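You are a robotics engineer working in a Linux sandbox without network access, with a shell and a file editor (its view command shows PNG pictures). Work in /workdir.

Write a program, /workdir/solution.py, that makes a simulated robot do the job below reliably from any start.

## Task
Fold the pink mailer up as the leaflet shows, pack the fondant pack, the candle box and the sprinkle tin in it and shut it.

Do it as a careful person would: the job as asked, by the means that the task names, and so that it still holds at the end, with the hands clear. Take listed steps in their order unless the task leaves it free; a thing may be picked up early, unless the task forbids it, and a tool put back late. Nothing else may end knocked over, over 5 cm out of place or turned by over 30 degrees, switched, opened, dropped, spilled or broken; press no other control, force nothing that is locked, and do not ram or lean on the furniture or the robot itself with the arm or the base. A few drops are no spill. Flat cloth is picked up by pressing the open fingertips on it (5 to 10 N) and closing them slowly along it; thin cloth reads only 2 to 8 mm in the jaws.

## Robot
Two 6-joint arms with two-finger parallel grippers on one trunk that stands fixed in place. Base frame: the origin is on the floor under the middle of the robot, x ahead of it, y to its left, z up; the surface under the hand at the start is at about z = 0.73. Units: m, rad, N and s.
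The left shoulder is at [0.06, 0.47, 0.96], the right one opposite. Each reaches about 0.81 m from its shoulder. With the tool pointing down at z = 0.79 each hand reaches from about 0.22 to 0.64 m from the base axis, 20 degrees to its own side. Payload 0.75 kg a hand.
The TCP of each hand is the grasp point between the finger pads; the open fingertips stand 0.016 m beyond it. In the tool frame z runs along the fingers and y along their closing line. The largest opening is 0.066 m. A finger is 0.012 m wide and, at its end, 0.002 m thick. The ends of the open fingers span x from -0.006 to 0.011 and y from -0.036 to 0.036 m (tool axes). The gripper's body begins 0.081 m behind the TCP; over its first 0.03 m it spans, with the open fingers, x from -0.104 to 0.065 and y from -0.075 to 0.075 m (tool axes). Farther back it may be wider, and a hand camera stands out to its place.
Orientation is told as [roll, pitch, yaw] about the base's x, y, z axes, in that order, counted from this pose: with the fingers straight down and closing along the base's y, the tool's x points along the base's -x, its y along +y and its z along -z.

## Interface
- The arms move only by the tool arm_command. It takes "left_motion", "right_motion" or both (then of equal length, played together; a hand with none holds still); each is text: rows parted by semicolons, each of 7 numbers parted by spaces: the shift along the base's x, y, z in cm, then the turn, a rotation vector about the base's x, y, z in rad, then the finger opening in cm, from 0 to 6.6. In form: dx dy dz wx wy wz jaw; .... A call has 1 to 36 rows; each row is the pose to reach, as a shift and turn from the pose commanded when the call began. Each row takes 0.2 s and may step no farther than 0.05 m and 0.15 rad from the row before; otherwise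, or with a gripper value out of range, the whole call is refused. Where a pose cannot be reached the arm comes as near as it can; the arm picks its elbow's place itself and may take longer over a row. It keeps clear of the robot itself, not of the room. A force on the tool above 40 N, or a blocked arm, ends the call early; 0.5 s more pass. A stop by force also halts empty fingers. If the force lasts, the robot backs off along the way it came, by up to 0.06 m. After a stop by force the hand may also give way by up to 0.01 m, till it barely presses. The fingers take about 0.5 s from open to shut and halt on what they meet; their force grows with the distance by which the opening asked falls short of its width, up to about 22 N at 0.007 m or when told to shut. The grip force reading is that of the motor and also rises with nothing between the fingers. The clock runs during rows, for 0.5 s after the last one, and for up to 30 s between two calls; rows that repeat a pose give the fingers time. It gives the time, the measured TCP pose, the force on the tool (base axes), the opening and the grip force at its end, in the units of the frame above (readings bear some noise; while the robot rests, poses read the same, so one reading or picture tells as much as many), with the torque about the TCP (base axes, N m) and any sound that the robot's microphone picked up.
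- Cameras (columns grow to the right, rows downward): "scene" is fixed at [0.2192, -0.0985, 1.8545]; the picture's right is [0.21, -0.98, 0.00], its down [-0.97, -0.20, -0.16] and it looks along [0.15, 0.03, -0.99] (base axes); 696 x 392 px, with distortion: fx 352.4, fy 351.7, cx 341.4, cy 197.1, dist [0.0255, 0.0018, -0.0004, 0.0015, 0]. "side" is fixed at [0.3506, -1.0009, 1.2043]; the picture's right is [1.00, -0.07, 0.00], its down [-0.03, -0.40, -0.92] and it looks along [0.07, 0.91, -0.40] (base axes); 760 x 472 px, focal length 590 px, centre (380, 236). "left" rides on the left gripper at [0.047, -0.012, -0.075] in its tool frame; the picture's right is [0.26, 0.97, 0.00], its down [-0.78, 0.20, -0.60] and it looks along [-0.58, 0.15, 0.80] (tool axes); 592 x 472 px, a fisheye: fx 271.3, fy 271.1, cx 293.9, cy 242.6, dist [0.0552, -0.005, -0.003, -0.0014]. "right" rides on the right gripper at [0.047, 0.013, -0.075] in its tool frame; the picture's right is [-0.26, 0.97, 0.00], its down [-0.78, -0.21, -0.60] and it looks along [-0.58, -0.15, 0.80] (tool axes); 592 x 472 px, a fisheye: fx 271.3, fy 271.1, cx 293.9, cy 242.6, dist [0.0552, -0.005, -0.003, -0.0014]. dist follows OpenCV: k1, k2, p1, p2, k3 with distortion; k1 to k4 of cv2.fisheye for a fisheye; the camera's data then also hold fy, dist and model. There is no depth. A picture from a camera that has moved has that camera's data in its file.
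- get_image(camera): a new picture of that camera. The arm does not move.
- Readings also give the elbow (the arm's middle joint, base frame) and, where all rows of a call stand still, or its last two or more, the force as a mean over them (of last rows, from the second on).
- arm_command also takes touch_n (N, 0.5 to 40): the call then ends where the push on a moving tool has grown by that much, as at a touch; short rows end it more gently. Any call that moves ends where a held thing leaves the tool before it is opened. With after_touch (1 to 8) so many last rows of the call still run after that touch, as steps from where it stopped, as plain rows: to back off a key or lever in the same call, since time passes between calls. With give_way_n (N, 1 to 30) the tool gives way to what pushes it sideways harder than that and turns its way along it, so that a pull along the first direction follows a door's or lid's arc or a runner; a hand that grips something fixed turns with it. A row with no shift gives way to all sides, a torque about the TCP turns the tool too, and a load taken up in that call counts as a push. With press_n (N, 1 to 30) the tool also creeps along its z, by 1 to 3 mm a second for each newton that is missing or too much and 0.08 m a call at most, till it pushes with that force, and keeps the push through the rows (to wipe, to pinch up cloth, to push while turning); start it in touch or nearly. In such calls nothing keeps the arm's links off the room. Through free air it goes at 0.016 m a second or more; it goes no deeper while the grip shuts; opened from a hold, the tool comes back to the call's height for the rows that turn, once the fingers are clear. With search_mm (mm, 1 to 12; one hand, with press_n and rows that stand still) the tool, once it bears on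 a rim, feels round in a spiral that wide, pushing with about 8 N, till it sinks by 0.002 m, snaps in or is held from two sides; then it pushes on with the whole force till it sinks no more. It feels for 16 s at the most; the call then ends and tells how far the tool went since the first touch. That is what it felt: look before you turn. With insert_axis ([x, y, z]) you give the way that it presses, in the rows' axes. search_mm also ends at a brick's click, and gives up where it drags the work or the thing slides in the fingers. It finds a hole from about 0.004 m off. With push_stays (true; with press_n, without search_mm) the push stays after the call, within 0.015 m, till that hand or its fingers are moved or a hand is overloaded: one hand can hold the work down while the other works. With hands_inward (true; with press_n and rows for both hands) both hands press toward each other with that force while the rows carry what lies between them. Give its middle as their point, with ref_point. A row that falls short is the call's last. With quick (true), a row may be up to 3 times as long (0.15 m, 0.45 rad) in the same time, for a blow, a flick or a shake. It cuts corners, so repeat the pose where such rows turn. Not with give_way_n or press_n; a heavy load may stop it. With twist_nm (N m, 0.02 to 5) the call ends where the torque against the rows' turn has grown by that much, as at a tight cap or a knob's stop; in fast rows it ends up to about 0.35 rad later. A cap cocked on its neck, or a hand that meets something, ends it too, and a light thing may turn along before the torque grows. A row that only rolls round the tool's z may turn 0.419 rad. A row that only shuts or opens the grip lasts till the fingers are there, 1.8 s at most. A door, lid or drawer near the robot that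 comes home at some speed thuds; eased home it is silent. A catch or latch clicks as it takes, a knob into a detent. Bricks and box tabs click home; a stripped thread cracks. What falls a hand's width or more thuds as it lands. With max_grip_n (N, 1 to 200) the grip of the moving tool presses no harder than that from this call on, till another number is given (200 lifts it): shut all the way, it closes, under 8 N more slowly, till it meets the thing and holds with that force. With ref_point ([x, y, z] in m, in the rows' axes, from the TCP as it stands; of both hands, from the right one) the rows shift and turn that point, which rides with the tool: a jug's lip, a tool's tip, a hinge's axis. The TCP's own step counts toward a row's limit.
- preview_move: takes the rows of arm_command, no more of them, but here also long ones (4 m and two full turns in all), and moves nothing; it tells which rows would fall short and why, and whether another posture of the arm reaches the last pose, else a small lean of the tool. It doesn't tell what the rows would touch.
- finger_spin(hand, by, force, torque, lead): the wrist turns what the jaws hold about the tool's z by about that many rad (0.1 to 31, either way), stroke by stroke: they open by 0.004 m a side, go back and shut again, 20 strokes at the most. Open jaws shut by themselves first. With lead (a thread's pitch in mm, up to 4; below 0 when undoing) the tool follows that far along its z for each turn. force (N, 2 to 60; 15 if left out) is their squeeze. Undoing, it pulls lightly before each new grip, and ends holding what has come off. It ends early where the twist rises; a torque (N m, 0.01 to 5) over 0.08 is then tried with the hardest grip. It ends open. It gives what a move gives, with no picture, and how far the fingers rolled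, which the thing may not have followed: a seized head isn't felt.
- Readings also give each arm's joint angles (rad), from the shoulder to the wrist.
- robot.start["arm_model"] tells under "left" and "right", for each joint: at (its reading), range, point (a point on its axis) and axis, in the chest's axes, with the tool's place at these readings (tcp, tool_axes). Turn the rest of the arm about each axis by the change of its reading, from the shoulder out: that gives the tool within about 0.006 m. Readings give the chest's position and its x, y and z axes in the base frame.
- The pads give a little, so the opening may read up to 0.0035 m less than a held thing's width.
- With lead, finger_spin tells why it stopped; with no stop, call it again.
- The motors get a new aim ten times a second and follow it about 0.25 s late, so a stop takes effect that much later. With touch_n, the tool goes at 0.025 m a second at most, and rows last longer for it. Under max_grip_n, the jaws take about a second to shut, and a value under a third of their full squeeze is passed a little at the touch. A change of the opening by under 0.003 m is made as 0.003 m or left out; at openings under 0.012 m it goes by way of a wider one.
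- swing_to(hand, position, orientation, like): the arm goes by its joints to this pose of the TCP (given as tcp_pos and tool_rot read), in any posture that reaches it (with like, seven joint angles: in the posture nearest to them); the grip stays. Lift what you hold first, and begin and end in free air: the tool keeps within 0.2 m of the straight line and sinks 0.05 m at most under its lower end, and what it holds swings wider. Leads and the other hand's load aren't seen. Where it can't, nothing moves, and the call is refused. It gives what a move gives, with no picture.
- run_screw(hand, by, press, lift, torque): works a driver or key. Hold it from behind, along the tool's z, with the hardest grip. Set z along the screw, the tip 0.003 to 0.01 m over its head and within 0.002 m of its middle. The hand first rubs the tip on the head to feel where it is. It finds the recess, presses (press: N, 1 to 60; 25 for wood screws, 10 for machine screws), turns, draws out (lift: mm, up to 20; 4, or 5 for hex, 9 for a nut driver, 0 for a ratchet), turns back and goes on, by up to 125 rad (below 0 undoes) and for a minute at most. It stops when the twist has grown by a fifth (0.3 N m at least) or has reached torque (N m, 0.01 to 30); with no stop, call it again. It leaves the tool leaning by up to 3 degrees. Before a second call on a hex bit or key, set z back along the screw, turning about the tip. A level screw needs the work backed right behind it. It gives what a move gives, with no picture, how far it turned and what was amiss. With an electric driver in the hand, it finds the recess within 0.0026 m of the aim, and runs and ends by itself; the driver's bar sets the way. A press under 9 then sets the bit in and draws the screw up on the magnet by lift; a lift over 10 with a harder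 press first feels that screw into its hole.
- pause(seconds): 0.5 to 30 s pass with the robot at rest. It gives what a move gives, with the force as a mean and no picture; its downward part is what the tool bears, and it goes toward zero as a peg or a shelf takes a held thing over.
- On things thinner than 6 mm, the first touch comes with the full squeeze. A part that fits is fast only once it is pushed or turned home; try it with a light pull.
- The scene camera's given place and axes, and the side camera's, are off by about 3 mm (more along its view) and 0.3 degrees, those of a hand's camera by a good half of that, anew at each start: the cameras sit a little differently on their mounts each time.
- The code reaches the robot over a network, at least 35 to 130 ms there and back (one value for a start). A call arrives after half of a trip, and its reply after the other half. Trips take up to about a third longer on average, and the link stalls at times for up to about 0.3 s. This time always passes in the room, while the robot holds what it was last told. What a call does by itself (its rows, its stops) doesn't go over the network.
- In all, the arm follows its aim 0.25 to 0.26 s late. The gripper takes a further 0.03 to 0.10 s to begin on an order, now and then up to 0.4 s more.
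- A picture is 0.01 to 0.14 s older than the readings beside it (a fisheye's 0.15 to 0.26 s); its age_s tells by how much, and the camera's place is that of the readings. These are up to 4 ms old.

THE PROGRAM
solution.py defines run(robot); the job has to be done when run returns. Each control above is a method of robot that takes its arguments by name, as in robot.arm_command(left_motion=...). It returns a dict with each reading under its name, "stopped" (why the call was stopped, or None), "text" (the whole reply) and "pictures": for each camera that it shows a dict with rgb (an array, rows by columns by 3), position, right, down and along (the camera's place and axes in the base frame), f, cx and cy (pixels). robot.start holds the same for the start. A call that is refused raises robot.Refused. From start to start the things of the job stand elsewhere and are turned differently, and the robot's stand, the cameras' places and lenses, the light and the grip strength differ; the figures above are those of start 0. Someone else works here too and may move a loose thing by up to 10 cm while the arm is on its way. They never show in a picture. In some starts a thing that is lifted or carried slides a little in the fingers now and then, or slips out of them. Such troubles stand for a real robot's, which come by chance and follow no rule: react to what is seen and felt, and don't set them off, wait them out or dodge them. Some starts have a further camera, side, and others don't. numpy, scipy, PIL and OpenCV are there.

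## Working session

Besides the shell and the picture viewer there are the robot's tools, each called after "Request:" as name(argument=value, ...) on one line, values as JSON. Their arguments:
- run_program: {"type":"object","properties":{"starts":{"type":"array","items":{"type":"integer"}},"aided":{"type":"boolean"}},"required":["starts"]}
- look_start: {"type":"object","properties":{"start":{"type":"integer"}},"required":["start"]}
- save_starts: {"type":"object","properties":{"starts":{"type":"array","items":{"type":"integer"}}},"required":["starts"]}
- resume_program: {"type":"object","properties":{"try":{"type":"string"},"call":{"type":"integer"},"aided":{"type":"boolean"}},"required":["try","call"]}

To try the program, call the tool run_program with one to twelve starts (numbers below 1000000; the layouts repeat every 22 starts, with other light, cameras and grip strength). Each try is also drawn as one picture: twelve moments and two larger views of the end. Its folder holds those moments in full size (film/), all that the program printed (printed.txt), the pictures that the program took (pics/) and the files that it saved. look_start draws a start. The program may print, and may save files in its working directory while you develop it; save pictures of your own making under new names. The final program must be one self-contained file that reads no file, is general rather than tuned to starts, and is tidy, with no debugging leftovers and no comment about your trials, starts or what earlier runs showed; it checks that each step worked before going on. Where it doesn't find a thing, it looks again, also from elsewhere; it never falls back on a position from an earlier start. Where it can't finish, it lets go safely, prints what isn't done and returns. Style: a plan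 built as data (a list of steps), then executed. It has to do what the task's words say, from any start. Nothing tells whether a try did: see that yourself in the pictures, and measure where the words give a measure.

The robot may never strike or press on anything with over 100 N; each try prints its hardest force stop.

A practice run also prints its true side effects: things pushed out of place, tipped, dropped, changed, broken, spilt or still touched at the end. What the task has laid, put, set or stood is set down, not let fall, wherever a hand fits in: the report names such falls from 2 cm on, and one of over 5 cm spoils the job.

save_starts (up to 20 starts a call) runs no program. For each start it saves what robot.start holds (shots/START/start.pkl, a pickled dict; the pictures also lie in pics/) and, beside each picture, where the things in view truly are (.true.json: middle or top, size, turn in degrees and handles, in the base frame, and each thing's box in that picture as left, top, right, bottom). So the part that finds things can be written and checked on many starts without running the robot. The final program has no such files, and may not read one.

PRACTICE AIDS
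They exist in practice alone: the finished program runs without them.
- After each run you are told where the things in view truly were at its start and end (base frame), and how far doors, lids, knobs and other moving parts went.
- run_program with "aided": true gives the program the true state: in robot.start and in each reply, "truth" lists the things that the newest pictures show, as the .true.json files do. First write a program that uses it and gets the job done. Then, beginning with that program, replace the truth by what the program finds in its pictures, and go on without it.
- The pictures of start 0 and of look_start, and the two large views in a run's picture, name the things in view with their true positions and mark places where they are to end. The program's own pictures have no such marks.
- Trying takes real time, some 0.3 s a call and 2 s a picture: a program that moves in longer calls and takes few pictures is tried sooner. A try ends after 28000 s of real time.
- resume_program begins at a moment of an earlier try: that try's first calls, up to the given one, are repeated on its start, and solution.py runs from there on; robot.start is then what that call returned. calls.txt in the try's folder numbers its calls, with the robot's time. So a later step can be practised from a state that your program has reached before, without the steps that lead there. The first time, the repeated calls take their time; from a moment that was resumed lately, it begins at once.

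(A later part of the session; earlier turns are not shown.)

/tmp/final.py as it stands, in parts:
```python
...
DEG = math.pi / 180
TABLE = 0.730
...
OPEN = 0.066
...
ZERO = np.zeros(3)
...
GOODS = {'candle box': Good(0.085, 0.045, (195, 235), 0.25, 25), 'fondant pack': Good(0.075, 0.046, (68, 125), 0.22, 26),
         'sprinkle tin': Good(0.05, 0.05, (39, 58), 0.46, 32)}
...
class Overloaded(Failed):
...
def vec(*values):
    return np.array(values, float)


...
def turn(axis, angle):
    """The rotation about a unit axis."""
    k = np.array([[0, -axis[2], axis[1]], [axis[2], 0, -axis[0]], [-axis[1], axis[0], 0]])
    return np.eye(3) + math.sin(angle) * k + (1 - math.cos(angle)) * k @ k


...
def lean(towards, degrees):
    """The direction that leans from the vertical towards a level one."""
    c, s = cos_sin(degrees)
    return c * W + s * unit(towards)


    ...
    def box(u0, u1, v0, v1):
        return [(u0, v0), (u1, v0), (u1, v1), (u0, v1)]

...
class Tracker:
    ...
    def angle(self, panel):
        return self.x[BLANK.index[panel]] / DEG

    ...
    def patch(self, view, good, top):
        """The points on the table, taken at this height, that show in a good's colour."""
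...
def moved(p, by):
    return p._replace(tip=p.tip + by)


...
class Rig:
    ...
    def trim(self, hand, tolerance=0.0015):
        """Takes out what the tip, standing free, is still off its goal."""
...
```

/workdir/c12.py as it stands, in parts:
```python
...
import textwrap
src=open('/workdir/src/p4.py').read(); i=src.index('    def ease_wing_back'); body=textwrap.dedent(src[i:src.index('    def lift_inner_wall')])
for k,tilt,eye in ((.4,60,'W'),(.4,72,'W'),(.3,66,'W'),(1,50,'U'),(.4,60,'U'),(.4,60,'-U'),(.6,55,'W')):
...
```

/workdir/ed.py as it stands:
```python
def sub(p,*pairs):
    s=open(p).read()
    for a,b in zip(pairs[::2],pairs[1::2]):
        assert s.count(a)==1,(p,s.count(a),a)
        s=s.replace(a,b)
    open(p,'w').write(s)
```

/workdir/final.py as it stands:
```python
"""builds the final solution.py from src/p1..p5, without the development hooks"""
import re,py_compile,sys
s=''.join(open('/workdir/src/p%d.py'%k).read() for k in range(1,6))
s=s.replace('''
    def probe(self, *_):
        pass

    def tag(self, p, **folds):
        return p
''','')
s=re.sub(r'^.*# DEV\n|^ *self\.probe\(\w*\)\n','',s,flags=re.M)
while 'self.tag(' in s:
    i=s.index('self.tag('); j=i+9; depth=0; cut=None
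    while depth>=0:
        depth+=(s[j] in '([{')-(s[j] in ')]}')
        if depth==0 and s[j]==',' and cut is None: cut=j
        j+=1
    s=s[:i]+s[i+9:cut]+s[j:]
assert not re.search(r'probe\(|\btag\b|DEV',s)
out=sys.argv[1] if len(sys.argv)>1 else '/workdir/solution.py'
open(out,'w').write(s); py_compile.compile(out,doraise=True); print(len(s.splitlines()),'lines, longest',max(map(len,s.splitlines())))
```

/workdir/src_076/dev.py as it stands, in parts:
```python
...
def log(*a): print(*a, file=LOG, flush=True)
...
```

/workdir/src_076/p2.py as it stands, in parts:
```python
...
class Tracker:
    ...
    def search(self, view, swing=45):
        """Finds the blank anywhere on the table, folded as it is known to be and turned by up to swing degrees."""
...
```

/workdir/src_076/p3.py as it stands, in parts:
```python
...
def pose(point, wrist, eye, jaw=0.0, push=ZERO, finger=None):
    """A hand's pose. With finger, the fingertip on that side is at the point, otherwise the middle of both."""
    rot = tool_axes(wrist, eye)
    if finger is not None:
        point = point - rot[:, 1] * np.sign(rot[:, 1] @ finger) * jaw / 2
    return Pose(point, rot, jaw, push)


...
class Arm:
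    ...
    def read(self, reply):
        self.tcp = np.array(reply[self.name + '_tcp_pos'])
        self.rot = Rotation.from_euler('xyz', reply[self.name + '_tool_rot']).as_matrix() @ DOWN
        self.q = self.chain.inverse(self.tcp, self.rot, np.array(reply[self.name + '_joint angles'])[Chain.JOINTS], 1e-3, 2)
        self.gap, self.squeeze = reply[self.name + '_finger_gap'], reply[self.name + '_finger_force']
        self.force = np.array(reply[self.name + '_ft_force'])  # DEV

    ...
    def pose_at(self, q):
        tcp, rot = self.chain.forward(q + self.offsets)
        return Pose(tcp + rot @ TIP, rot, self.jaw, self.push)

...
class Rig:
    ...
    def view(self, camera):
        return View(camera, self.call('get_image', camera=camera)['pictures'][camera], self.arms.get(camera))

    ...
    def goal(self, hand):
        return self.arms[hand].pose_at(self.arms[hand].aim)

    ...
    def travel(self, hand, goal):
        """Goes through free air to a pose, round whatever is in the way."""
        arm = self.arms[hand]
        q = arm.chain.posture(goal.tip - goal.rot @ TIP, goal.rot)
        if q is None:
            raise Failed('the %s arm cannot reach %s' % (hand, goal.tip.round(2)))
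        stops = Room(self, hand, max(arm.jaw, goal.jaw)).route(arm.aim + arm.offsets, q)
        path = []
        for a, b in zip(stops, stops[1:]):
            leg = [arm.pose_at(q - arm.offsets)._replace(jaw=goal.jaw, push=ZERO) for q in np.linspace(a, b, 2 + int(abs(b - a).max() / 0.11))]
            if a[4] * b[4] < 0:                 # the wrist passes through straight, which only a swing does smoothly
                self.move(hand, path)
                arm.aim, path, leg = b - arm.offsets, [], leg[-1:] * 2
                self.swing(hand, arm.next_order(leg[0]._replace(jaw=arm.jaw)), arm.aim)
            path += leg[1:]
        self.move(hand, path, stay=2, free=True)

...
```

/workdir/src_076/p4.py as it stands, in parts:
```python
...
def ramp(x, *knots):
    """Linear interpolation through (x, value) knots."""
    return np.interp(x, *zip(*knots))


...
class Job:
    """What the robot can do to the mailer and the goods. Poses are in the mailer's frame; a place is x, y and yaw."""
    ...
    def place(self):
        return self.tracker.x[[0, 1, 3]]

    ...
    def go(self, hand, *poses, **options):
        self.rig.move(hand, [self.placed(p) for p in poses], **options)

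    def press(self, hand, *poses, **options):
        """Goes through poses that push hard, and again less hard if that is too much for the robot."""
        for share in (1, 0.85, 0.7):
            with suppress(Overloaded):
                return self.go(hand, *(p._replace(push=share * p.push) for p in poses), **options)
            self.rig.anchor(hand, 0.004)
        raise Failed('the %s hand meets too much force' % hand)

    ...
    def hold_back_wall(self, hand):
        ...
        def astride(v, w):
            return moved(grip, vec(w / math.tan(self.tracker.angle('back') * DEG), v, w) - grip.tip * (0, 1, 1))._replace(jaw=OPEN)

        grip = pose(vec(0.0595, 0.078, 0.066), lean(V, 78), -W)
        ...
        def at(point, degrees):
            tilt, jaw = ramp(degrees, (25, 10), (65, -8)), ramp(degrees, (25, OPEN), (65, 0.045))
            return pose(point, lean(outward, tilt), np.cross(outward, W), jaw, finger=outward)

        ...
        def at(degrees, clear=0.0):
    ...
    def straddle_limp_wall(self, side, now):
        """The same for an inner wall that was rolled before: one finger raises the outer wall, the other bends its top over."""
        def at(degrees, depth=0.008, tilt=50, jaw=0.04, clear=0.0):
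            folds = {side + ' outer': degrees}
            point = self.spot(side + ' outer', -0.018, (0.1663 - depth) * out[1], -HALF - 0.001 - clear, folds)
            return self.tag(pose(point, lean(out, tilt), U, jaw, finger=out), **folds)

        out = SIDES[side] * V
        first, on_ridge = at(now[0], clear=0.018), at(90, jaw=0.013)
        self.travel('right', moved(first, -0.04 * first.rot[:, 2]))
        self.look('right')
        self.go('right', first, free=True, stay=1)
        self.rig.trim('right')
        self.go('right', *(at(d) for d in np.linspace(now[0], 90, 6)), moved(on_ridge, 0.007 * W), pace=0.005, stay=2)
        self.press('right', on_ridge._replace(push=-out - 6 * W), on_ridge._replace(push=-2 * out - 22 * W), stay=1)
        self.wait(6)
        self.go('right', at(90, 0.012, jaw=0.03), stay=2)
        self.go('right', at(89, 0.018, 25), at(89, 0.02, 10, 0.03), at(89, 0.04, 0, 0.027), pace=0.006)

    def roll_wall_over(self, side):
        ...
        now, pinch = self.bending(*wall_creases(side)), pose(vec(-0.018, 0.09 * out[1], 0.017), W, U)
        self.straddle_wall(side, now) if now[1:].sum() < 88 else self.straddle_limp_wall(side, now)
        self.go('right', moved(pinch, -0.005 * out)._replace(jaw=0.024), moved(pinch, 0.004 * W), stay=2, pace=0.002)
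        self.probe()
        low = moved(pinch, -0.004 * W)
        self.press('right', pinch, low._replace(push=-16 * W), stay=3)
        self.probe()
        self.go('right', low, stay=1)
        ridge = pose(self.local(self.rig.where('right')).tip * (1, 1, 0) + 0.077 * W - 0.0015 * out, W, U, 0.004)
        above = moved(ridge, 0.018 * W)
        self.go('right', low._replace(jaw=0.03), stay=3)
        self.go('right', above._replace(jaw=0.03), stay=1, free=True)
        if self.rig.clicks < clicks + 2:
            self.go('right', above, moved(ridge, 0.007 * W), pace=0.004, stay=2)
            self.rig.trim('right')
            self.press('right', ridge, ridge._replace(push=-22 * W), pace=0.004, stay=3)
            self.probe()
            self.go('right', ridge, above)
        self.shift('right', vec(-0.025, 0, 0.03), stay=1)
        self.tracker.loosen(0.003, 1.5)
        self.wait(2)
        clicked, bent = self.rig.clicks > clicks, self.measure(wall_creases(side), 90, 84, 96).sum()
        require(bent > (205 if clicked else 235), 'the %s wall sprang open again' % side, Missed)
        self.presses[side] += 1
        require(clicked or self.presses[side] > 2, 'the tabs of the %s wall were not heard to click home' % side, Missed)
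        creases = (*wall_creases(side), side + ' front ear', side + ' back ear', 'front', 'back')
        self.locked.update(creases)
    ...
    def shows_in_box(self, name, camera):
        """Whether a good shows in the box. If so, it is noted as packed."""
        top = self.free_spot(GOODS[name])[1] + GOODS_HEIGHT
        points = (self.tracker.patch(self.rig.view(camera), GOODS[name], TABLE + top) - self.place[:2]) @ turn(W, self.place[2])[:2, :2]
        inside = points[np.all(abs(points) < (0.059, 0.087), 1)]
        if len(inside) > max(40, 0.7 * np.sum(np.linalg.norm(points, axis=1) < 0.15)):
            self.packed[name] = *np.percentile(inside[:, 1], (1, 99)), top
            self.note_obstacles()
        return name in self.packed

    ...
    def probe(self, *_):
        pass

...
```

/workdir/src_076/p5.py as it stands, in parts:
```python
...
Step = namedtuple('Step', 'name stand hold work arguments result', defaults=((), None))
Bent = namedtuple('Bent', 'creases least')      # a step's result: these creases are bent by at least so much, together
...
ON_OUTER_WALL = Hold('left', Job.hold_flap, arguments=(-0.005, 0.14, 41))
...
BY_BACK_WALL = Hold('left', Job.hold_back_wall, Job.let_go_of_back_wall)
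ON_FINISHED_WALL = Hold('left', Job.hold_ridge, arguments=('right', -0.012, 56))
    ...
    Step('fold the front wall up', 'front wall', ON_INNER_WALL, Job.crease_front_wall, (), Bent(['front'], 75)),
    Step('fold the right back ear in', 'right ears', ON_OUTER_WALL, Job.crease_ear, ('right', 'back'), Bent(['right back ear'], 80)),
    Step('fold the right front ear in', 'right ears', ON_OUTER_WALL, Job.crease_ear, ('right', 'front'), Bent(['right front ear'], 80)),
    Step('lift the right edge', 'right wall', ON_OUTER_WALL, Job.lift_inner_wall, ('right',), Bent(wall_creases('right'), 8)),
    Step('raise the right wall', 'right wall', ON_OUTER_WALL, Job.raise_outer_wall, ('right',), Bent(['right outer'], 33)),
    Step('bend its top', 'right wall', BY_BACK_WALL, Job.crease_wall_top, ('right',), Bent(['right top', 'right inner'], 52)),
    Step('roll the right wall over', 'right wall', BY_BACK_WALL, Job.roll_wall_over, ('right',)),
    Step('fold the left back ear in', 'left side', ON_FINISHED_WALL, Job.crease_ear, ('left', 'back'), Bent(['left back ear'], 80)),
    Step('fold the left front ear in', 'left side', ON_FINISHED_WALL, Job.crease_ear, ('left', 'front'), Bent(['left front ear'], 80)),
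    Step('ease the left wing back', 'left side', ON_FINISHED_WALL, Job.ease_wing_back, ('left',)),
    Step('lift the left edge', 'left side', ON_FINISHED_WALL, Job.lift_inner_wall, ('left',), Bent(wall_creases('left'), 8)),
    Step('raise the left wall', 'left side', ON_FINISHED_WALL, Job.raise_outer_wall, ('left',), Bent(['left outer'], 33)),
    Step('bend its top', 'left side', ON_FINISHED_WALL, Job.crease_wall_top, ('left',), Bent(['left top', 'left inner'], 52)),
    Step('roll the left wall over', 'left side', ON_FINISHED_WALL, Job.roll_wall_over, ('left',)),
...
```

```bash
cd /workdir; export OMP_NUM_THREADS=1; python3 - <<'E'
import pickle,glob,re,numpy as np
for d in sorted(glob.glob('runs/076_*')+glob.glob('runs/069_start1[45]*')):
    tr=pickle.load(open(d+'/trace.pkl','rb')); o=[]
    L=open(d+'/log.txt').read(); a=int(re.search(r'== s(\d+) t=\d+ \d+ pack the fond',L)[1]); b=int(re.search(r'== s(\d+) t=\d+ \d+ fold the tuck',L)[1])
    for i,t in enumerate(tr):
        for h in ('left','right'):
            if a<t['n']<b and tr[i-1][h]['gap']>.06 and .035<t[h]['gap']<.056 and t[h]['grip']>1.0:
                o.append(h[0]+' '+'>'.join('%.0f/%.1f'%(1000*u[h]['gap'],u[h]['grip']) for u in tr[i:i+3]))
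    print(d[-3:],' | '.join(o))
tr=pickle.load(open('runs/076_start168/trace.pkl','rb'))
for t in tr:
    if 641<t['n']<650: print(t['n'],t['right']['force'],t['right']['push'].round(1))
E
```

```text
140 l 46/2.9>46/3.0>46/3.0 | l 47/5.4>47/5.1>47/5.5 | l 49/4.5>49/3.9>49/3.8
142 l 46/3.9>46/3.9>46/4.0 | l 44/6.2>44/6.8>44/7.1 | l 49/3.9>49/4.0>49/3.7
144 l 46/5.3>46/5.9>46/5.8 | l 47/3.1>47/0.1>30/0.0 | l 45/5.2>45/4.7>44/3.9 | l 50/4.1>50/4.0>50/3.5
145 l 48/4.1>48/4.2>48/4.6 | r 45/3.0>45/2.8>45/3.3 | l 49/6.9>49/7.2>49/7.0
152 l 46/5.6>46/5.9>46/5.3 | l 46/6.2>46/6.4>46/6.2 | l 49/4.2>49/3.8>49/4.1
153 l 47/4.6>47/4.9>47/5.0 | l 46/4.9>46/5.0>45/3.2 | l 49/6.3>49/6.0>49/5.9
156 l 46/5.2>26/0.1>14/0.0 | l 46/4.7>46/5.0>46/4.8 | l 44/5.2>44/5.0>44/4.9 | l 50/3.3>50/3.0>50/3.4
157 l 46/3.0>46/3.8>46/3.2 | l 45/3.5>45/3.3>45/2.7 | l 50/4.1>50/3.5>50/3.7
161 l 48/4.7>48/4.4>48/4.7 | l 44/6.1>44/6.3>44/5.9 | l 49/5.5>49/4.8>49/5.4
163 l 46/6.1>46/5.8>46/5.5 | l 46/3.4>46/2.6>46/3.4 | l 50/4.1>50/4.8>50/4.6
165 l 46/3.9>46/3.7>46/4.1 | l 46/4.8>46/4.7>45/4.2 | l 49/4.2>49/3.7>49/3.6
167 l 46/2.9>46/2.9>46/3.0 | r 45/2.5>45/3.0>45/2.9 | l 49/3.4>49/3.6>49/4.1
168 l 46/6.3>46/6.2>46/5.4 | l 44/5.9>44/6.4>15/0.1 | l 44/5.8>21/0.1>3/0.1 | l 44/6.3>44/6.1>44/5.8 | l 49/3.6>49/3.4>49/3.9
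169 l 46/5.9>46/6.0>46/5.7 | l 45/3.1>45/2.4>45/3.2 | l 49/6.4>49/6.0>49/6.8
170 l 46/2.7>46/2.4>46/2.6 | l 45/4.4>45/4.4>45/3.8 | l 49/3.5>49/3.8>49/3.8
171 l 46/5.6>46/5.9>46/6.0 | l 44/5.9>44/6.2>44/5.8 | l 49/4.4>49/4.0>49/3.6
172 l 46/5.2>46/5.4>46/6.1 | l 44/6.4>44/6.3>44/6.1 | l 49/3.8>49/3.1>49/3.3
173 l 46/3.5>46/3.5>46/4.3 | r 44/4.3>44/4.1>44/4.3 | l 49/5.5>49/6.2>49/6.5
642 [0.3 1.3 7.4] [0. 0. 0.]
644 [-4.6 -8.3 32. ] [ 0.  0. -4.]
645 [-1.1  0.2  3.5] [  0.   0. -15.]
646 [0.8 0.  0.3] [0. 0. 0.]
647 [-0.1 -2.   9. ] [  0.    0.  -12.8]
648 [ 1.4 -1.7 10.2] [  0.    0.  -12.8]
```

```bash
cd /workdir; export OMP_NUM_THREADS=1; python3 - <<'E'
import pickle,glob,re,numpy as np
for d in sorted(glob.glob('runs/076_*')):
    tr=pickle.load(open(d+'/trace.pkl','rb'))
    L=open(d+'/log.txt').read(); a=int(re.findall(r'== s(\d+) t=\d+ \d+ shut the lid',L)[-1]); b=int(re.search(r'== s(\d+) t=\d+ \d+ see that',L)[1])
    T=[t for t in tr if a<t['n']<b and np.any(t['right']['push'])]
    l=[t['left']['force'][2] for t in T]
    print(d[-3:],' '.join('%d:%s'%(-t['right']['push'][2],t['right']['force'].round().astype(int)) for t in T[:3]))
E
cat tr.py | head -20; python3 tr.py 076_start168 24 right | tail -12 | cut -c1-150; python3 tr.py 076_start161 24 left | head -24 | cut -c1-150
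```

```text
156 4:[3 1 6] 15:[ 1  0 15] 15:[ 1  1 17]
157 4:[3 2 5] 15:[ 4  1 15] 15:[-1 -3 15]
161 4:[2 1 6] 15:[ 1 -1 15] 15:[ 1 -1 14]
163 4:[2 0 6] 15:[ 2  2 14] 15:[ 2  2 13]
165 4:[3 0 6] 15:[ 0 -3 12] 15:[ 0 -2 13]
167 4:[4 1 4] 15:[ 1 -1 13] 15:[ 1  0 12]
168 4:[-5 -8 32] 15:[-1  0  4] 12:[ 0 -2  9]
169 4:[2 1 4] 15:[ 1  0 18] 15:[ 1  0 19]
170 4:[4 3 6] 15:[ 2  1 16] 15:[ 2  0 16]
171 4:[2 1 6] 15:[ 0 -1 10] 15:[ 2 -1 11]
172 4:[3 1 6] 15:[ 1  0 14] 15:[ 1 -2 14]
173 4:[2 0 6] 15:[ 1 -2 10] 15:[ 1 -2 10]
"""tr.py RUN step hand : tip of a hand in the (tracked) mailer frame for the calls of a step (first try); optional call range"""
import sys,re,glob,pickle
from off import *
exec(open('/workdir/src/p3.py').read())
def rows(d,step,hand,rng=None):
    T=pickle.load(open(d+'/trace.pkl','rb')); model=pickle.load(open(sorted(glob.glob(d+'/s*.pkl'))[0],'rb'))['model']; ch=Chain(model[hand],vec(0,0,.96)); t=Tracker()
    marks=[(int(a),int(b) if b else 99) for a,b in re.findall(r'== s(\d+) t=\d+ (\d+)?',open(d+'/log.txt').read())]+[(9999,99)]
    k=[i for i,m in enumerate(marks) if m[1]==step]
    if not k: return
    lo,hi=rng or (marks[k[0]][0],marks[k[0]+1][0])
    for r in T:
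        if lo<r['n']<=hi:
            x=r['x']; R=turn(W,-x[3]); o=[]
            for q in (r[hand]['q'],r[hand]['aim']):
                p,rot=ch.forward(q+x[t.offsets[hand]]); o.append(R@(p+rot@TIP-vec(x[0],x[1],TABLE))*1000)
            yield r['n'],o[0],o[0]-o[1],R@r[hand]['push'],R@r[hand]['force'],r[hand]['gap']*1000
if __name__=='__main__':
    for d in sorted(glob.glob('/workdir/runs/%s'%sys.argv[1])):
        print('#',d[-12:]); last=None
        for n,p,e,push,f,gap in rows(d,int(sys.argv[2]),sys.argv[3],tuple(map(int,sys.argv[4:6]))):
  629 [  19. -156.  122.] err [ 1.5 -0.1 -0.6] push [0. 0. 0.] F [-3.  2.  0.] gap 0
  630 [ -25. -329.  199.] err [-2.2  0.1 -1.3] push [0. 0. 0.] F [ 0. -1. -6.] gap 66
  634 [ -24. -329.  200.] err [-0.9  0.  -0.1] push [0. 0. 0.] F [ 1. -1. -4.] gap 66
  636 [ 84. -30. 224.] err [ 1.  -0.2 -0.1] push [0. 0. 0.] F [-16. -10.  -3.] gap 60
  638 [ 50. -32. 185.] err [ 1.  -1.6 -1.9] push [0. 0. 0.] F [16. 10. -1.] gap 60
  639 [ 50. -30. 186.] err [ 0.5 -0.4 -0.2] push [0. 0. 0.] F [13.  8. -2.] gap 60
  640 [-17. -29. 128.] err [-0.8  0.8  3.5] push [0. 0. 0.] F [5. 6. 1.] gap 37
  642 [-29. -28. 100.] err [-1.   1.5  3.2] push [0. 0. 0.] F [0. 1. 7.] gap 39
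  644 [-47. -30.  89.] err [ 4.1 -0.5 12.3] push [ 0.  0. -4.] F [-4. -9. 32.] gap 65
  646 [-47. -32.  89.] err [-0.7 -1.4  0.2] push [0. 0. 0.] F [1. 0. 0.] gap 66
  647 [-53. -34.  71.] err [-1.7 -3.8 -5.6] push [  0.   0. -13.] F [ 0. -2.  9.] gap 66
  650 [-55. -30. 205.] err [-3.8 -0.1 -2.2] push [0. 0. 0.] F [ 0.  0. -6.] gap 66
# 076_start161
  577 [ -5. 136. 144.] err [ 3.3  2.5 -4.6] push [0. 0. 0.] F [ 7. -8. -6.] gap 66
  578 [ -5. 137. 144.] err [ 2.3  3.3 -4.5] push [0. 0. 0.] F [ 7. -6. -5.] gap 66
  579 [-20. 139. 146.] err [ 2.1  2.3 -3.4] push [0. 0. 0.] F [ 9. -7. -4.] gap 44
  581 [-21.  90.  95.] err [ 0.8 -0.9  1.8] push [0. 0. 0.] F [-7.  7.  6.] gap 44
  582 [-22.  86.  81.] err [-0.  -5.9  1.8] push [  0.   0. -14.] F [ 1. -1. 19.] gap 44
  584 [-24.  89.  94.] err [-3.1 -2.1 -3.9] push [0. 0. 0.] F [ 7. -8. -7.] gap 44
  585 [-16. 143. 146.] err [ 5.8  3.8 -3.2] push [0. 0. 0.] F [ 9. -8. -6.] gap 44
  587 [-21.  92.  93.] err [ 1.5 -0.9 -0.5] push [0. 0. 0.] F [-7.  7.  5.] gap 44
  588 [-19.  92.  81.] err [ 3.  -1.1  1.8] push [  0.   0. -14.] F [-3.  4. 22.] gap 44
  590 [-18.  94.  98.] err [ 2.9  0.3 -1. ] push [0. 0. 0.] F [ 7. -6. -7.] gap 44
  591 [-20. 138. 149.] err [ 2.  -0.1  0.1] push [0. 0. 0.] F [ 7. -8. -6.] gap 44
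  593 [-25.  93.  92.] err [-2.7  0.6 -1.2] push [0. 0. 0.] F [-7.  7.  4.] gap 44
  594 [-23.  86.  80.] err [-0.9 -6.   1.3] push [  0.   0. -14.] F [-1. -0. 18.] gap 44
  596 [-24.  88.  99.] err [-2.7 -2.6  1.8] push [0. 0. 0.] F [ 7. -7. -6.] gap 44
  597 [-22. 139. 151.] err [ 0.2 -0.7  1.4] push [0. 0. 0.] F [ 7. -7. -6.] gap 44
  599 [-21.  91.  93.] err [ 1.  -3.3  0.1] push [0. 0. 0.] F [-8.  7.  5.] gap 44
  600 [-20.  92.  80.] err [ 1.9 -1.9  1.2] push [  0.   0. -14.] F [-1.  2. 20.] gap 44
  602 [-19.  95.  97.] err [ 2.1  0.4 -2.6] push [0. 0. 0.] F [ 7. -7. -8.] gap 44
  605 [-20.  96.  94.] err [-1.  1. -3.] push [0. 0. 0.] F [ 2. -2.  2.] gap 44
  606 [-21. 161. 144.] err [-1.2 -2.8 -1.1] push [0. 0. 0.] F [ 6. -6. -6.] gap 44
  607 [-103.  386.  199.] err [-3.5  0.2 -1.2] push [0. 0. 0.] F [ 9. -5. -0.] gap 66
  608 [-104.  387.  198.] err [-4.5  1.4 -2.1] push [0. 0. 0.] F [-1.  0.  2.] gap 66
  612 [-31. 276. 170.] err [ 2.2 -2.  -0.5] push [0. 0. 0.] F [ 3. -1.  4.] gap 66
```

```bash
cd /workdir; for d in runs/076_*; do echo -n "${d: -3} R: "; awk '/10 roll/,/== s[0-9]* t=[0-9]* 12 /' $d/log.txt | grep -o "rt=[0-9]*\|click, click\|heard: click$\|== s[0-9]* t=[0-9]* 11" | sed 's/== s.* 11/|/' | tr '\n' ' '; echo -n "   L: "; awk '/17 roll/,0' $d/log.txt | grep -o "lt=[0-9]*\|click, click\|heard: click$\|== s[0-9]* t=[0-9]* 18" | sed 's/== s.* 18/|/' | tr '\n' ' '; echo; done
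```

```text
156 R: rt=70 click, click rt=81 | rt=95    L: lt=69 click, click lt=82 | | 
157 R: rt=70 click, click rt=80 | rt=95    L: lt=70 lt=73 click, click lt=81 | 
161 R: rt=70 click, click rt=82 | rt=94    L: lt=69 click, click lt=81 | lt=95 
163 R: rt=71 click, click rt=82 | rt=95    L: lt=72 click, click lt=81 | 
165 R: rt=69 click, click rt=81 | rt=95    L: lt=70 click, click lt=81 | lt=95 
167 R: rt=70 click, click rt=82 | rt=95    L: lt=70 click, click lt=80 | lt=95 
168 R: rt=70 rt=79 click, click | rt=94    L: lt=73 click, click lt=81 | lt=95 
169 R: rt=69 click, click rt=84 | rt=94    L: lt=69 click, click lt=81 | lt=95 
170 R: rt=69 click, click rt=82 | rt=95    L: lt=70 lt=74 click, click lt=80 | 
171 R: rt=70 click, click rt=80 | rt=95    L: lt=69 click, click lt=81 | lt=95 
172 R: rt=69 rt=79 click, click | rt=94    L: lt=70 click, click lt=81 | 
173 R: rt=70 click, click rt=82 | rt=95    L: lt=70 lt=76 click, click lt=80 | 
```

```bash
cd /workdir; export OMP_NUM_THREADS=1; for r in 157 170 173; do python3 tr.py 076_start$r 17 right | grep -- "-16\.\]\|-22\.\]\|gap 1[0-9]\|gap [0-9]$" | cut -c1-110; done; for r in 168 172; do python3 tr.py 076_start$r 10 right | grep -- "-16\.\]\|-22\.\]\|gap 1[0-9]\|gap [0-9]$" | cut -c1-110; done; python3 tr.py '076*' 23 left | grep -- "-22\.\]" | awk '!s[$2 $3 $4]++' | cut -c1-60 | awk '{print $1,$2,$3,$4,$5}' | tr '\n' ';' | cut -c1-900
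```

```text
  397 [-18.  91.  20.] err [-0.2  0.7 -1.3] push [0. 0. 0.] F [-12.  -5.  -9.] gap 8
  399 [-18.  91.  18.] err [-0.1  1.1  4.5] push [  0.   0. -16.] F [ 5.  1. 35.] gap 8
  404 [-18.  92.  83.] err [ 1.   2.6 -0.9] push [0. 0. 0.] F [0. 0. 4.] gap 4
  405 [-19.  90.  83.] err [-0.5  0.4 -1.2] push [0. 0. 0.] F [-3.  1. -1.] gap 4
  406 [-19.  90.  78.] err [-0.1 -0.2  0.5] push [  0.   0. -22.] F [ 5.  3. 33.] gap 4
  408 [-18.  89.  93.] err [ 0.5 -0.9 -2.3] push [0. 0. 0.] F [ 0.  0. -5.] gap 4
  409 [-44.  90. 123.] err [-0.1 -0.2 -2.4] push [0. 0. 0.] F [9. 2. 1.] gap 4
  425 [-17.  90.  20.] err [ 1.1 -0.  -1.1] push [0. 0. 0.] F [-11.  -5.  -8.] gap 8
  427 [-17.  91.  18.] err [0.4 0.6 5.4] push [  0.   0. -16.] F [ 1. -1. 36.] gap 8
  432 [-17.  90.  82.] err [ 0.5  1.3 -1.5] push [0. 0. 0.] F [-2.  0.  4.] gap 4
  434 [-18.  90.  84.] err [-1.2  0.5 -0.1] push [0. 0. 0.] F [-4. -0. -4.] gap 4
  435 [-16.  90.  76.] err [ 1.6  0.5 -1.1] push [  0.   0. -22.] F [ 3.  1. 26.] gap 5
  437 [-14.  88.  95.] err [ 3.5 -0.7  0. ] push [0. 0. 0.] F [ 1.  1. -5.] gap 4
  438 [-36.  89. 125.] err [ 6.3 -0.6  0.4] push [0. 0. 0.] F [10.  2.  0.] gap 4
  403 [-18.  90.  19.] err [ 0.2  0.4 -2.3] push [0. 0. 0.] F [-10.  -5.  -8.] gap 8
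  405 [-18.  91.  18.] err [-0.1  0.5  4.8] push [  0.   0. -16.] F [ 5.  2. 34.] gap 8
  410 [-18.  89.  84.] err [0.1 0.3 0.2] push [0. 0. 0.] F [-1.  1.  3.] gap 4
  411 [-18.  89.  77.] err [-0.2  0.1  0.2] push [  0.   0. -22.] F [ 2. -0. 32.] gap 4
  413 [-17.  89.  94.] err [ 1.1  0.5 -1. ] push [0. 0. 0.] F [-1.  1. -5.] gap 4
  414 [-42.  90. 124.] err [ 1.1  1.3 -0.6] push [0. 0. 0.] F [9. 3. 1.] gap 4
  278 [-19. -91.  19.] err [-1.5 -1.5 -1.5] push [0. 0. 0.] F [ 2. -0. -9.] gap 8
  280 [-18. -92.  18.] err [-0.  -2.1  4.9] push [  0.   0. -16.] F [-10.   3.  32.] gap 8
  300 [-18. -92.  19.] err [-0.3 -2.6 -2.3] push [0. 0. 0.] F [ -0.  -0. -11.] gap 9
  302 [-16. -93.  12.] err [ 2.2 -3.8 -1.1] push [  0.   0. -16.] F [-4.  1. 21.] gap 8
  307 [-19. -92.  82.] err [-2.9 -0.2 -1.6] push [0. 0. 0.] F [ 1. -1.  4.] gap 5
  308 [-15. -93.  85.] err [ 1.3 -1.4  0.6] push [0. 0. 0.] F [-7.  1. -2.] gap 5
  309 [-17. -93.  84.] err [-1.1 -0.5  0. ] push [0. 0. 0.] F [ 9. -4. -4.] gap 5
  310 [-18. -92.  76.] err [-2.5 -0.1 -0.8] push [  0.   0. -22.] F [-1.  0. 36.] gap 4
  312 [-16. -93.  94.] err [ 0.2 -0.6 -1.2] push [0. 0. 0.] F [-1. -1. -5.] gap 5
  313 [-42. -90. 123.] err [-1.   1.7 -2. ] push [0. 0. 0.] F [10. -2. -4.] gap 5
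579 [-1. 89. 80.] err;581 [-1. 89. 82.] err;586 [ 0. 90. 82.];543 [-1. 87. 83.] err;545 [-0. 88. 83.] err;562 [-6. 84. 80.] err;564 [-6. 84. 79.] err;572 [-6. 83. 79.] err;557 [-5. 87. 82.] err;559 [-4. 88. 83.] err;586 [-9. 83. 81.] err;588 [-9. 82. 79.] err;568 [-8. 84. 81.] err;570 [-8. 83. 80.] err;560 [-7. 84. 79.] err;597 [-1. 87. 81.] err;550 [-7. 84. 82.] err;552 [-7. 83. 80.] err;584 [-4. 88. 81.] err;586 [-3. 89. 81.] err;572 [-3. 87. 83.] err;574 [-3. 88. 82.] err;
```

```bash
cd /workdir; export OMP_NUM_THREADS=1; python3 - <<'E'
from ed import sub
sub('src/p4.py','''0.077 * W - 0.0015 * out, W, U, 0.004)
''','''0.077 * W - 0.003 * out, W, U)
''','''        if self.rig.clicks < clicks + 2:
            self.go('right', above, moved(ridge, 0.007 * W), pace=0.004, stay=2)
            self.rig.trim('right')
            self.press('right', ridge, ridge._replace(push=-22 * W), pace=0.004, stay=3)
            self.probe()
            self.go('right', ridge, above)
''','''        self.go('right', above, stay=2)
        self.go('right', moved(ridge, 0.007 * W), pace=0.004, stay=2)
        self.rig.trim('right')
        self.press('right', ridge, ridge._replace(push=-19 * W), pace=0.004, stay=3)
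        self.probe()
        self.go('right', ridge, above)
''')
E
python3 final.py /tmp/fin.py; awk 'length>130{print FILENAME":"FNR": "length}' src/p[1-5].py; python3 -m pyflakes /tmp/fin.py 2>&1 | head; grep -n "#" /tmp/fin.py | grep -v -- "-----" | cut -c1-170
```

```text
1805 lines, longest 143
src/p3.py:239: 143
src/p4.py:296: 131
src/p4.py:365: 135
src/p4.py:652: 132
src/p4.py:748: 136
src/p5.py:39: 133
src/p5.py:40: 136
src/p5.py:45: 132
src/p5.py:46: 135
python3.13: No module named pyflakes
17:HALF = 0.0014                                   # half the card's thickness
19:TIP = np.array([0.004, 0, 0.016])               # midway between the fingertips, in the tool frame
25:Good = namedtuple('Good', 'length width hues saturation lean')      # lean: of the hand that carries it
29:BOARD = np.array([0.065, 0.14, 0.008])          # half the width and length, and the height, of the board under the goods
152:                    if not (point[0] < -.13 and abs(point[1]) < .012):      # the thumb notch
256:        if arm:                                 # a hand's camera is kept in the tool frame
590:        self.load = np.zeros((0, 4))            # what it holds, as balls in the tool frame
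635:    PLATE = block((0, 0, 0.8), (0.18, 0.6, 0.035))      # that the arms stand on
774:            if a[4] * b[4] < 0:                 # the wrist passes through straight, which only a swing does smoothly
807:EAR_STROKES = {         # the hand's azimuth, tilt and roll, the tip's height and its gap to the ear, at 0, 60 and 148 degrees
812:WALL_STATES = [         # the angles of a side wall's three creases, from flat to rolled over
815:SWIVELS = {             # the edge to push, the way to push it and the point that the blank then turns about
839:        self.holding = None                     # the hold that keeps the mailer still
840:        self.at_work = ('back',)                # the creases that were last worked on
841:        self.locked = set()                     # the creases that a finished side wall keeps still
842:        self.presses = Counter()                # how often each side wall has been pressed home
844:        self.goods = {}                         # where each good was last seen
845:        self.packed = {}                        # from where to where each packed good lies along v, and its top
846:        self.carried = None                     # the hand, the good in it and the pose that it was taken in
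1161:        squaring = self.spot('front', -0.107, 0.025, 0, {'front': 86}) - point      # the grip sets the wall upright
1163:        astride = pose(point, lean(-U, ramp(self.tracker.angle('tuck'), (30, 5), (60, 16))), grip.rot[:, 0], 0.03)  # clear of the tuck
1326:        self.tracker.expect(inner, now, 2)                                  # pictures hardly tell the two close creases apart
1598:        self.go(hand, *(at(d) for d in (90, 105, 118)), *(at(d, 0.003) for d in (105, 90, 70)), pace=0.006)     # lest it overshot
1617:                with suppress(Slipped):             # the card is not gripped, so it may well leave a finger
1653:Bent = namedtuple('Bent', 'creases least')      # a step's result: these creases are bent by at least so much, together
1664:# For each stage, the places of the mailer (x, y, yaw in degrees) where both arms can work, the best first, given its
1665:# present yaw. The blank turns easily only while it is flat, so it keeps its yaw till its front wall stands.
1711:    REACH = 0.697                               # of the left hand's fingertips on the table, from its shoulder
1712:    NEAREST = 0.295                             # their least x, for the hand to clear the plate between the arms
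```

```bash
cd /workdir; export OMP_NUM_THREADS=1; python3 - <<'E'
from ed import sub
sub('src/p3.py','''            leg = [arm.pose_at(q - arm.offsets)._replace(jaw=goal.jaw, push=ZERO) for q in np.linspace(a, b, 2 + int(abs(b - a).max() / 0.11))]
''','''            postures = np.linspace(a, b, 2 + int(abs(b - a).max() / 0.11))
            leg = [arm.pose_at(q - arm.offsets)._replace(jaw=goal.jaw, push=ZERO) for q in postures]
''')
sub('src/p4.py','''        astride = pose(point, lean(-U, ramp(self.tracker.angle('tuck'), (30, 5), (60, 16))), grip.rot[:, 0], 0.03)  # clear of the tuck
''','''        tilt = ramp(self.tracker.angle('tuck'), (30, 5), (60, 16))                  # to come down clear of the tuck flap
        astride = pose(point, lean(-U, tilt), grip.rot[:, 0], 0.03)
''','''        points = (self.tracker.patch(self.rig.view(camera), GOODS[name], TABLE + top) - self.place[:2]) @ turn(W, self.place[2])[:2, :2]
''','''        points = self.tracker.patch(self.rig.view(camera), GOODS[name], TABLE + top)
        points = (points - self.place[:2]) @ turn(W, self.place[2])[:2, :2]
''','''        self.press('right', on_ridge._replace(push=-out - 6 * W)''','''        self.press('right', on_ridge._replace(push=-out - 6 * W)''',
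'''            return moved(grip, vec(w / math.tan(self.tracker.angle('back') * DEG), v, w) - grip.tip * (0, 1, 1))._replace(jaw=OPEN)
''','''            u = grip.tip[0] + w / math.tan(self.tracker.angle('back') * DEG)
            return grip._replace(tip=vec(u, v, w), jaw=OPEN)
''','''        self.go(hand, *(at(d) for d in (90, 105, 118)), *(at(d, 0.003) for d in (105, 90, 70)), pace=0.006)     # lest it overshot
''','''        self.go(hand, *(at(d) for d in (90, 105, 118)), *(at(d, 0.003) for d in (105, 90, 70)), pace=0.006)  # lest it overshot
''')
sub('src/p5.py','''    Step('fold the right back ear in', 'right ears', ON_OUTER_WALL, Job.crease_ear, ('right', 'back'), Bent(['right back ear'], 80)),
    Step('fold the right front ear in', 'right ears', ON_OUTER_WALL, Job.crease_ear, ('right', 'front'), Bent(['right front ear'], 80)),
''','''    Step('fold the right back ear in', 'right ears', ON_OUTER_WALL, Job.crease_ear, ('right', 'back'),
         Bent(['right back ear'], 80)),
    Step('fold the right front ear in', 'right ears', ON_OUTER_WALL, Job.crease_ear, ('right', 'front'),
         Bent(['right front ear'], 80)),
''','''    Step('fold the left back ear in', 'left side', ON_FINISHED_WALL, Job.crease_ear, ('left', 'back'), Bent(['left back ear'], 80)),
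    Step('fold the left front ear in', 'left side', ON_FINISHED_WALL, Job.crease_ear, ('left', 'front'), Bent(['left front ear'], 80)),
''','''    Step('fold the left back ear in', 'left side', ON_FINISHED_WALL, Job.crease_ear, ('left', 'back'),
         Bent(['left back ear'], 80)),
    Step('fold the left front ear in', 'left side', ON_FINISHED_WALL, Job.crease_ear, ('left', 'front'),
         Bent(['left front ear'], 80)),
''',"Step('bend its top', 'right wall', BY_BACK_WALL, Job.crease_wall_top, ('right',), Bent(","Step('bend the top of the right wall', 'right wall', BY_BACK_WALL, Job.crease_wall_top, ('right',),\n         Bent(",
"Step('bend its top', 'left side', ON_FINISHED_WALL, Job.crease_wall_top, ('left',), Bent(","Step('bend the top of the left wall', 'left side', ON_FINISHED_WALL, Job.crease_wall_top, ('left',),\n         Bent(")
E
awk 'length>130{print FILENAME":"FNR": "$0}' src/p[1-5].py; python3 final.py /tmp/fin.py; python3 - <<'E'
import ast,re,collections
s=open('/tmp/fin.py').read(); t=ast.parse(s)
words=collections.Counter(re.findall(r'\w+',s))
for n in ast.walk(t):
    if isinstance(n,(ast.FunctionDef,ast.ClassDef)) and words[n.name]<2: print('unused',n.name)
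    if isinstance(n,ast.Name) and isinstance(n.ctx,ast.Store) and words[n.id]<2: print('unused',n.id,n.lineno)
    if isinstance(n,ast.Attribute) and isinstance(n.ctx,ast.Store) and words[n.attr]<2: print('unused',n.attr,n.lineno)
for f in ast.walk(t):
    if isinstance(f,ast.FunctionDef):
        st={n.id for n in ast.walk(f) if isinstance(n,ast.Name) and isinstance(n.ctx,ast.Store)}|{a.arg for a in f.args.args}
        ld={n.id for n in ast.walk(f) if isinstance(n,ast.Name) and isinstance(n.ctx,ast.Load)}
        if st-ld-{'_','self'}: print(f.name,st-ld-{'_','self'})
E
python3 c3.py f 7 2>&1 | grep -i "roll_wall\|hold_back\|FAILED"
```

```text
src/p4.py:654:         """The ways to take a good by its long sides, leaning along it: the hand, its grip, the pose above and that over the box."""
1815 lines, longest 132
unused run
unused squeeze 597
   hold_back_wall:303 l left wing/finger -1; back/tip -1; lid/tip 1; left back ear/finger -1
   hold_back_wall:304 l left back ear/finger 1
   roll_wall_over:623 r right outer/finger 1; right top/finger -0; right inner/finger -0; right front ear/tip -1; right outer/tip -1
   roll_wall_over:628 r right front ear/tip -1; right back ear/finger 5; right outer/tip -1; right top/finger -0; right inner/finger -1
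   roll_wall_over:631 r right inner/finger -1
   roll_wall_over:632 r right inner/tip -1; right outer/tip 6
   roll_wall_over:634 r right top/tip 6; right inner/tip 6
   roll_wall_over:638 r right outer/tip 5; right top/tip 0; right inner/tip 1
   roll_wall_over:623 r tuck/forearm 9; left outer/finger 1; left top/finger -0; left inner/finger -0; left front ear/tip -1; left outer/tip -1
   roll_wall_over:628 r tuck/forearm 10; left front ear/tip -1; left back ear/finger 4; left outer/tip -1; left top/finger -0; left inner/finger -1
   roll_wall_over:631 r tuck/forearm 10; left inner/finger -1
   roll_wall_over:632 r tuck/forearm 14; left inner/tip -1; left outer/tip 6
   roll_wall_over:634 r left top/tip 6; left inner/tip 6
   roll_wall_over:638 r left outer/tip 5; left top/tip 0; left inner/tip 1
```

```bash
cd /workdir; export OMP_NUM_THREADS=1; python3 - <<'E'
from ed import sub
sub('src/p3.py','''        self.gap, self.squeeze = reply[self.name + '_finger_gap'], reply[self.name + '_finger_force']
''','''        self.gap = reply[self.name + '_finger_gap']
        self.squeeze = reply[self.name + '_finger_force']  # DEV
''')
sub('src/p4.py','the hand, its grip, the pose above and that over the box."""','the hand, its grip, the poses above it and the box."""')
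E
python3 final.py; cp solution.py final_077.py; cp -r src src_077; grep -n "open(\|pickle\|truth\|import" solution.py; md5sum solution.py
```

```text
1815 lines, longest 130
5:import math
6:from collections import Counter, namedtuple
7:from contextlib import suppress
8:from functools import cached_property, partial
10:import cv2
11:import numpy as np
12:from scipy.ndimage import map_coordinates
13:from scipy.spatial.transform import Rotation
8f92288f0f82d8fda7ccf8ee7b6af239  solution.py
```

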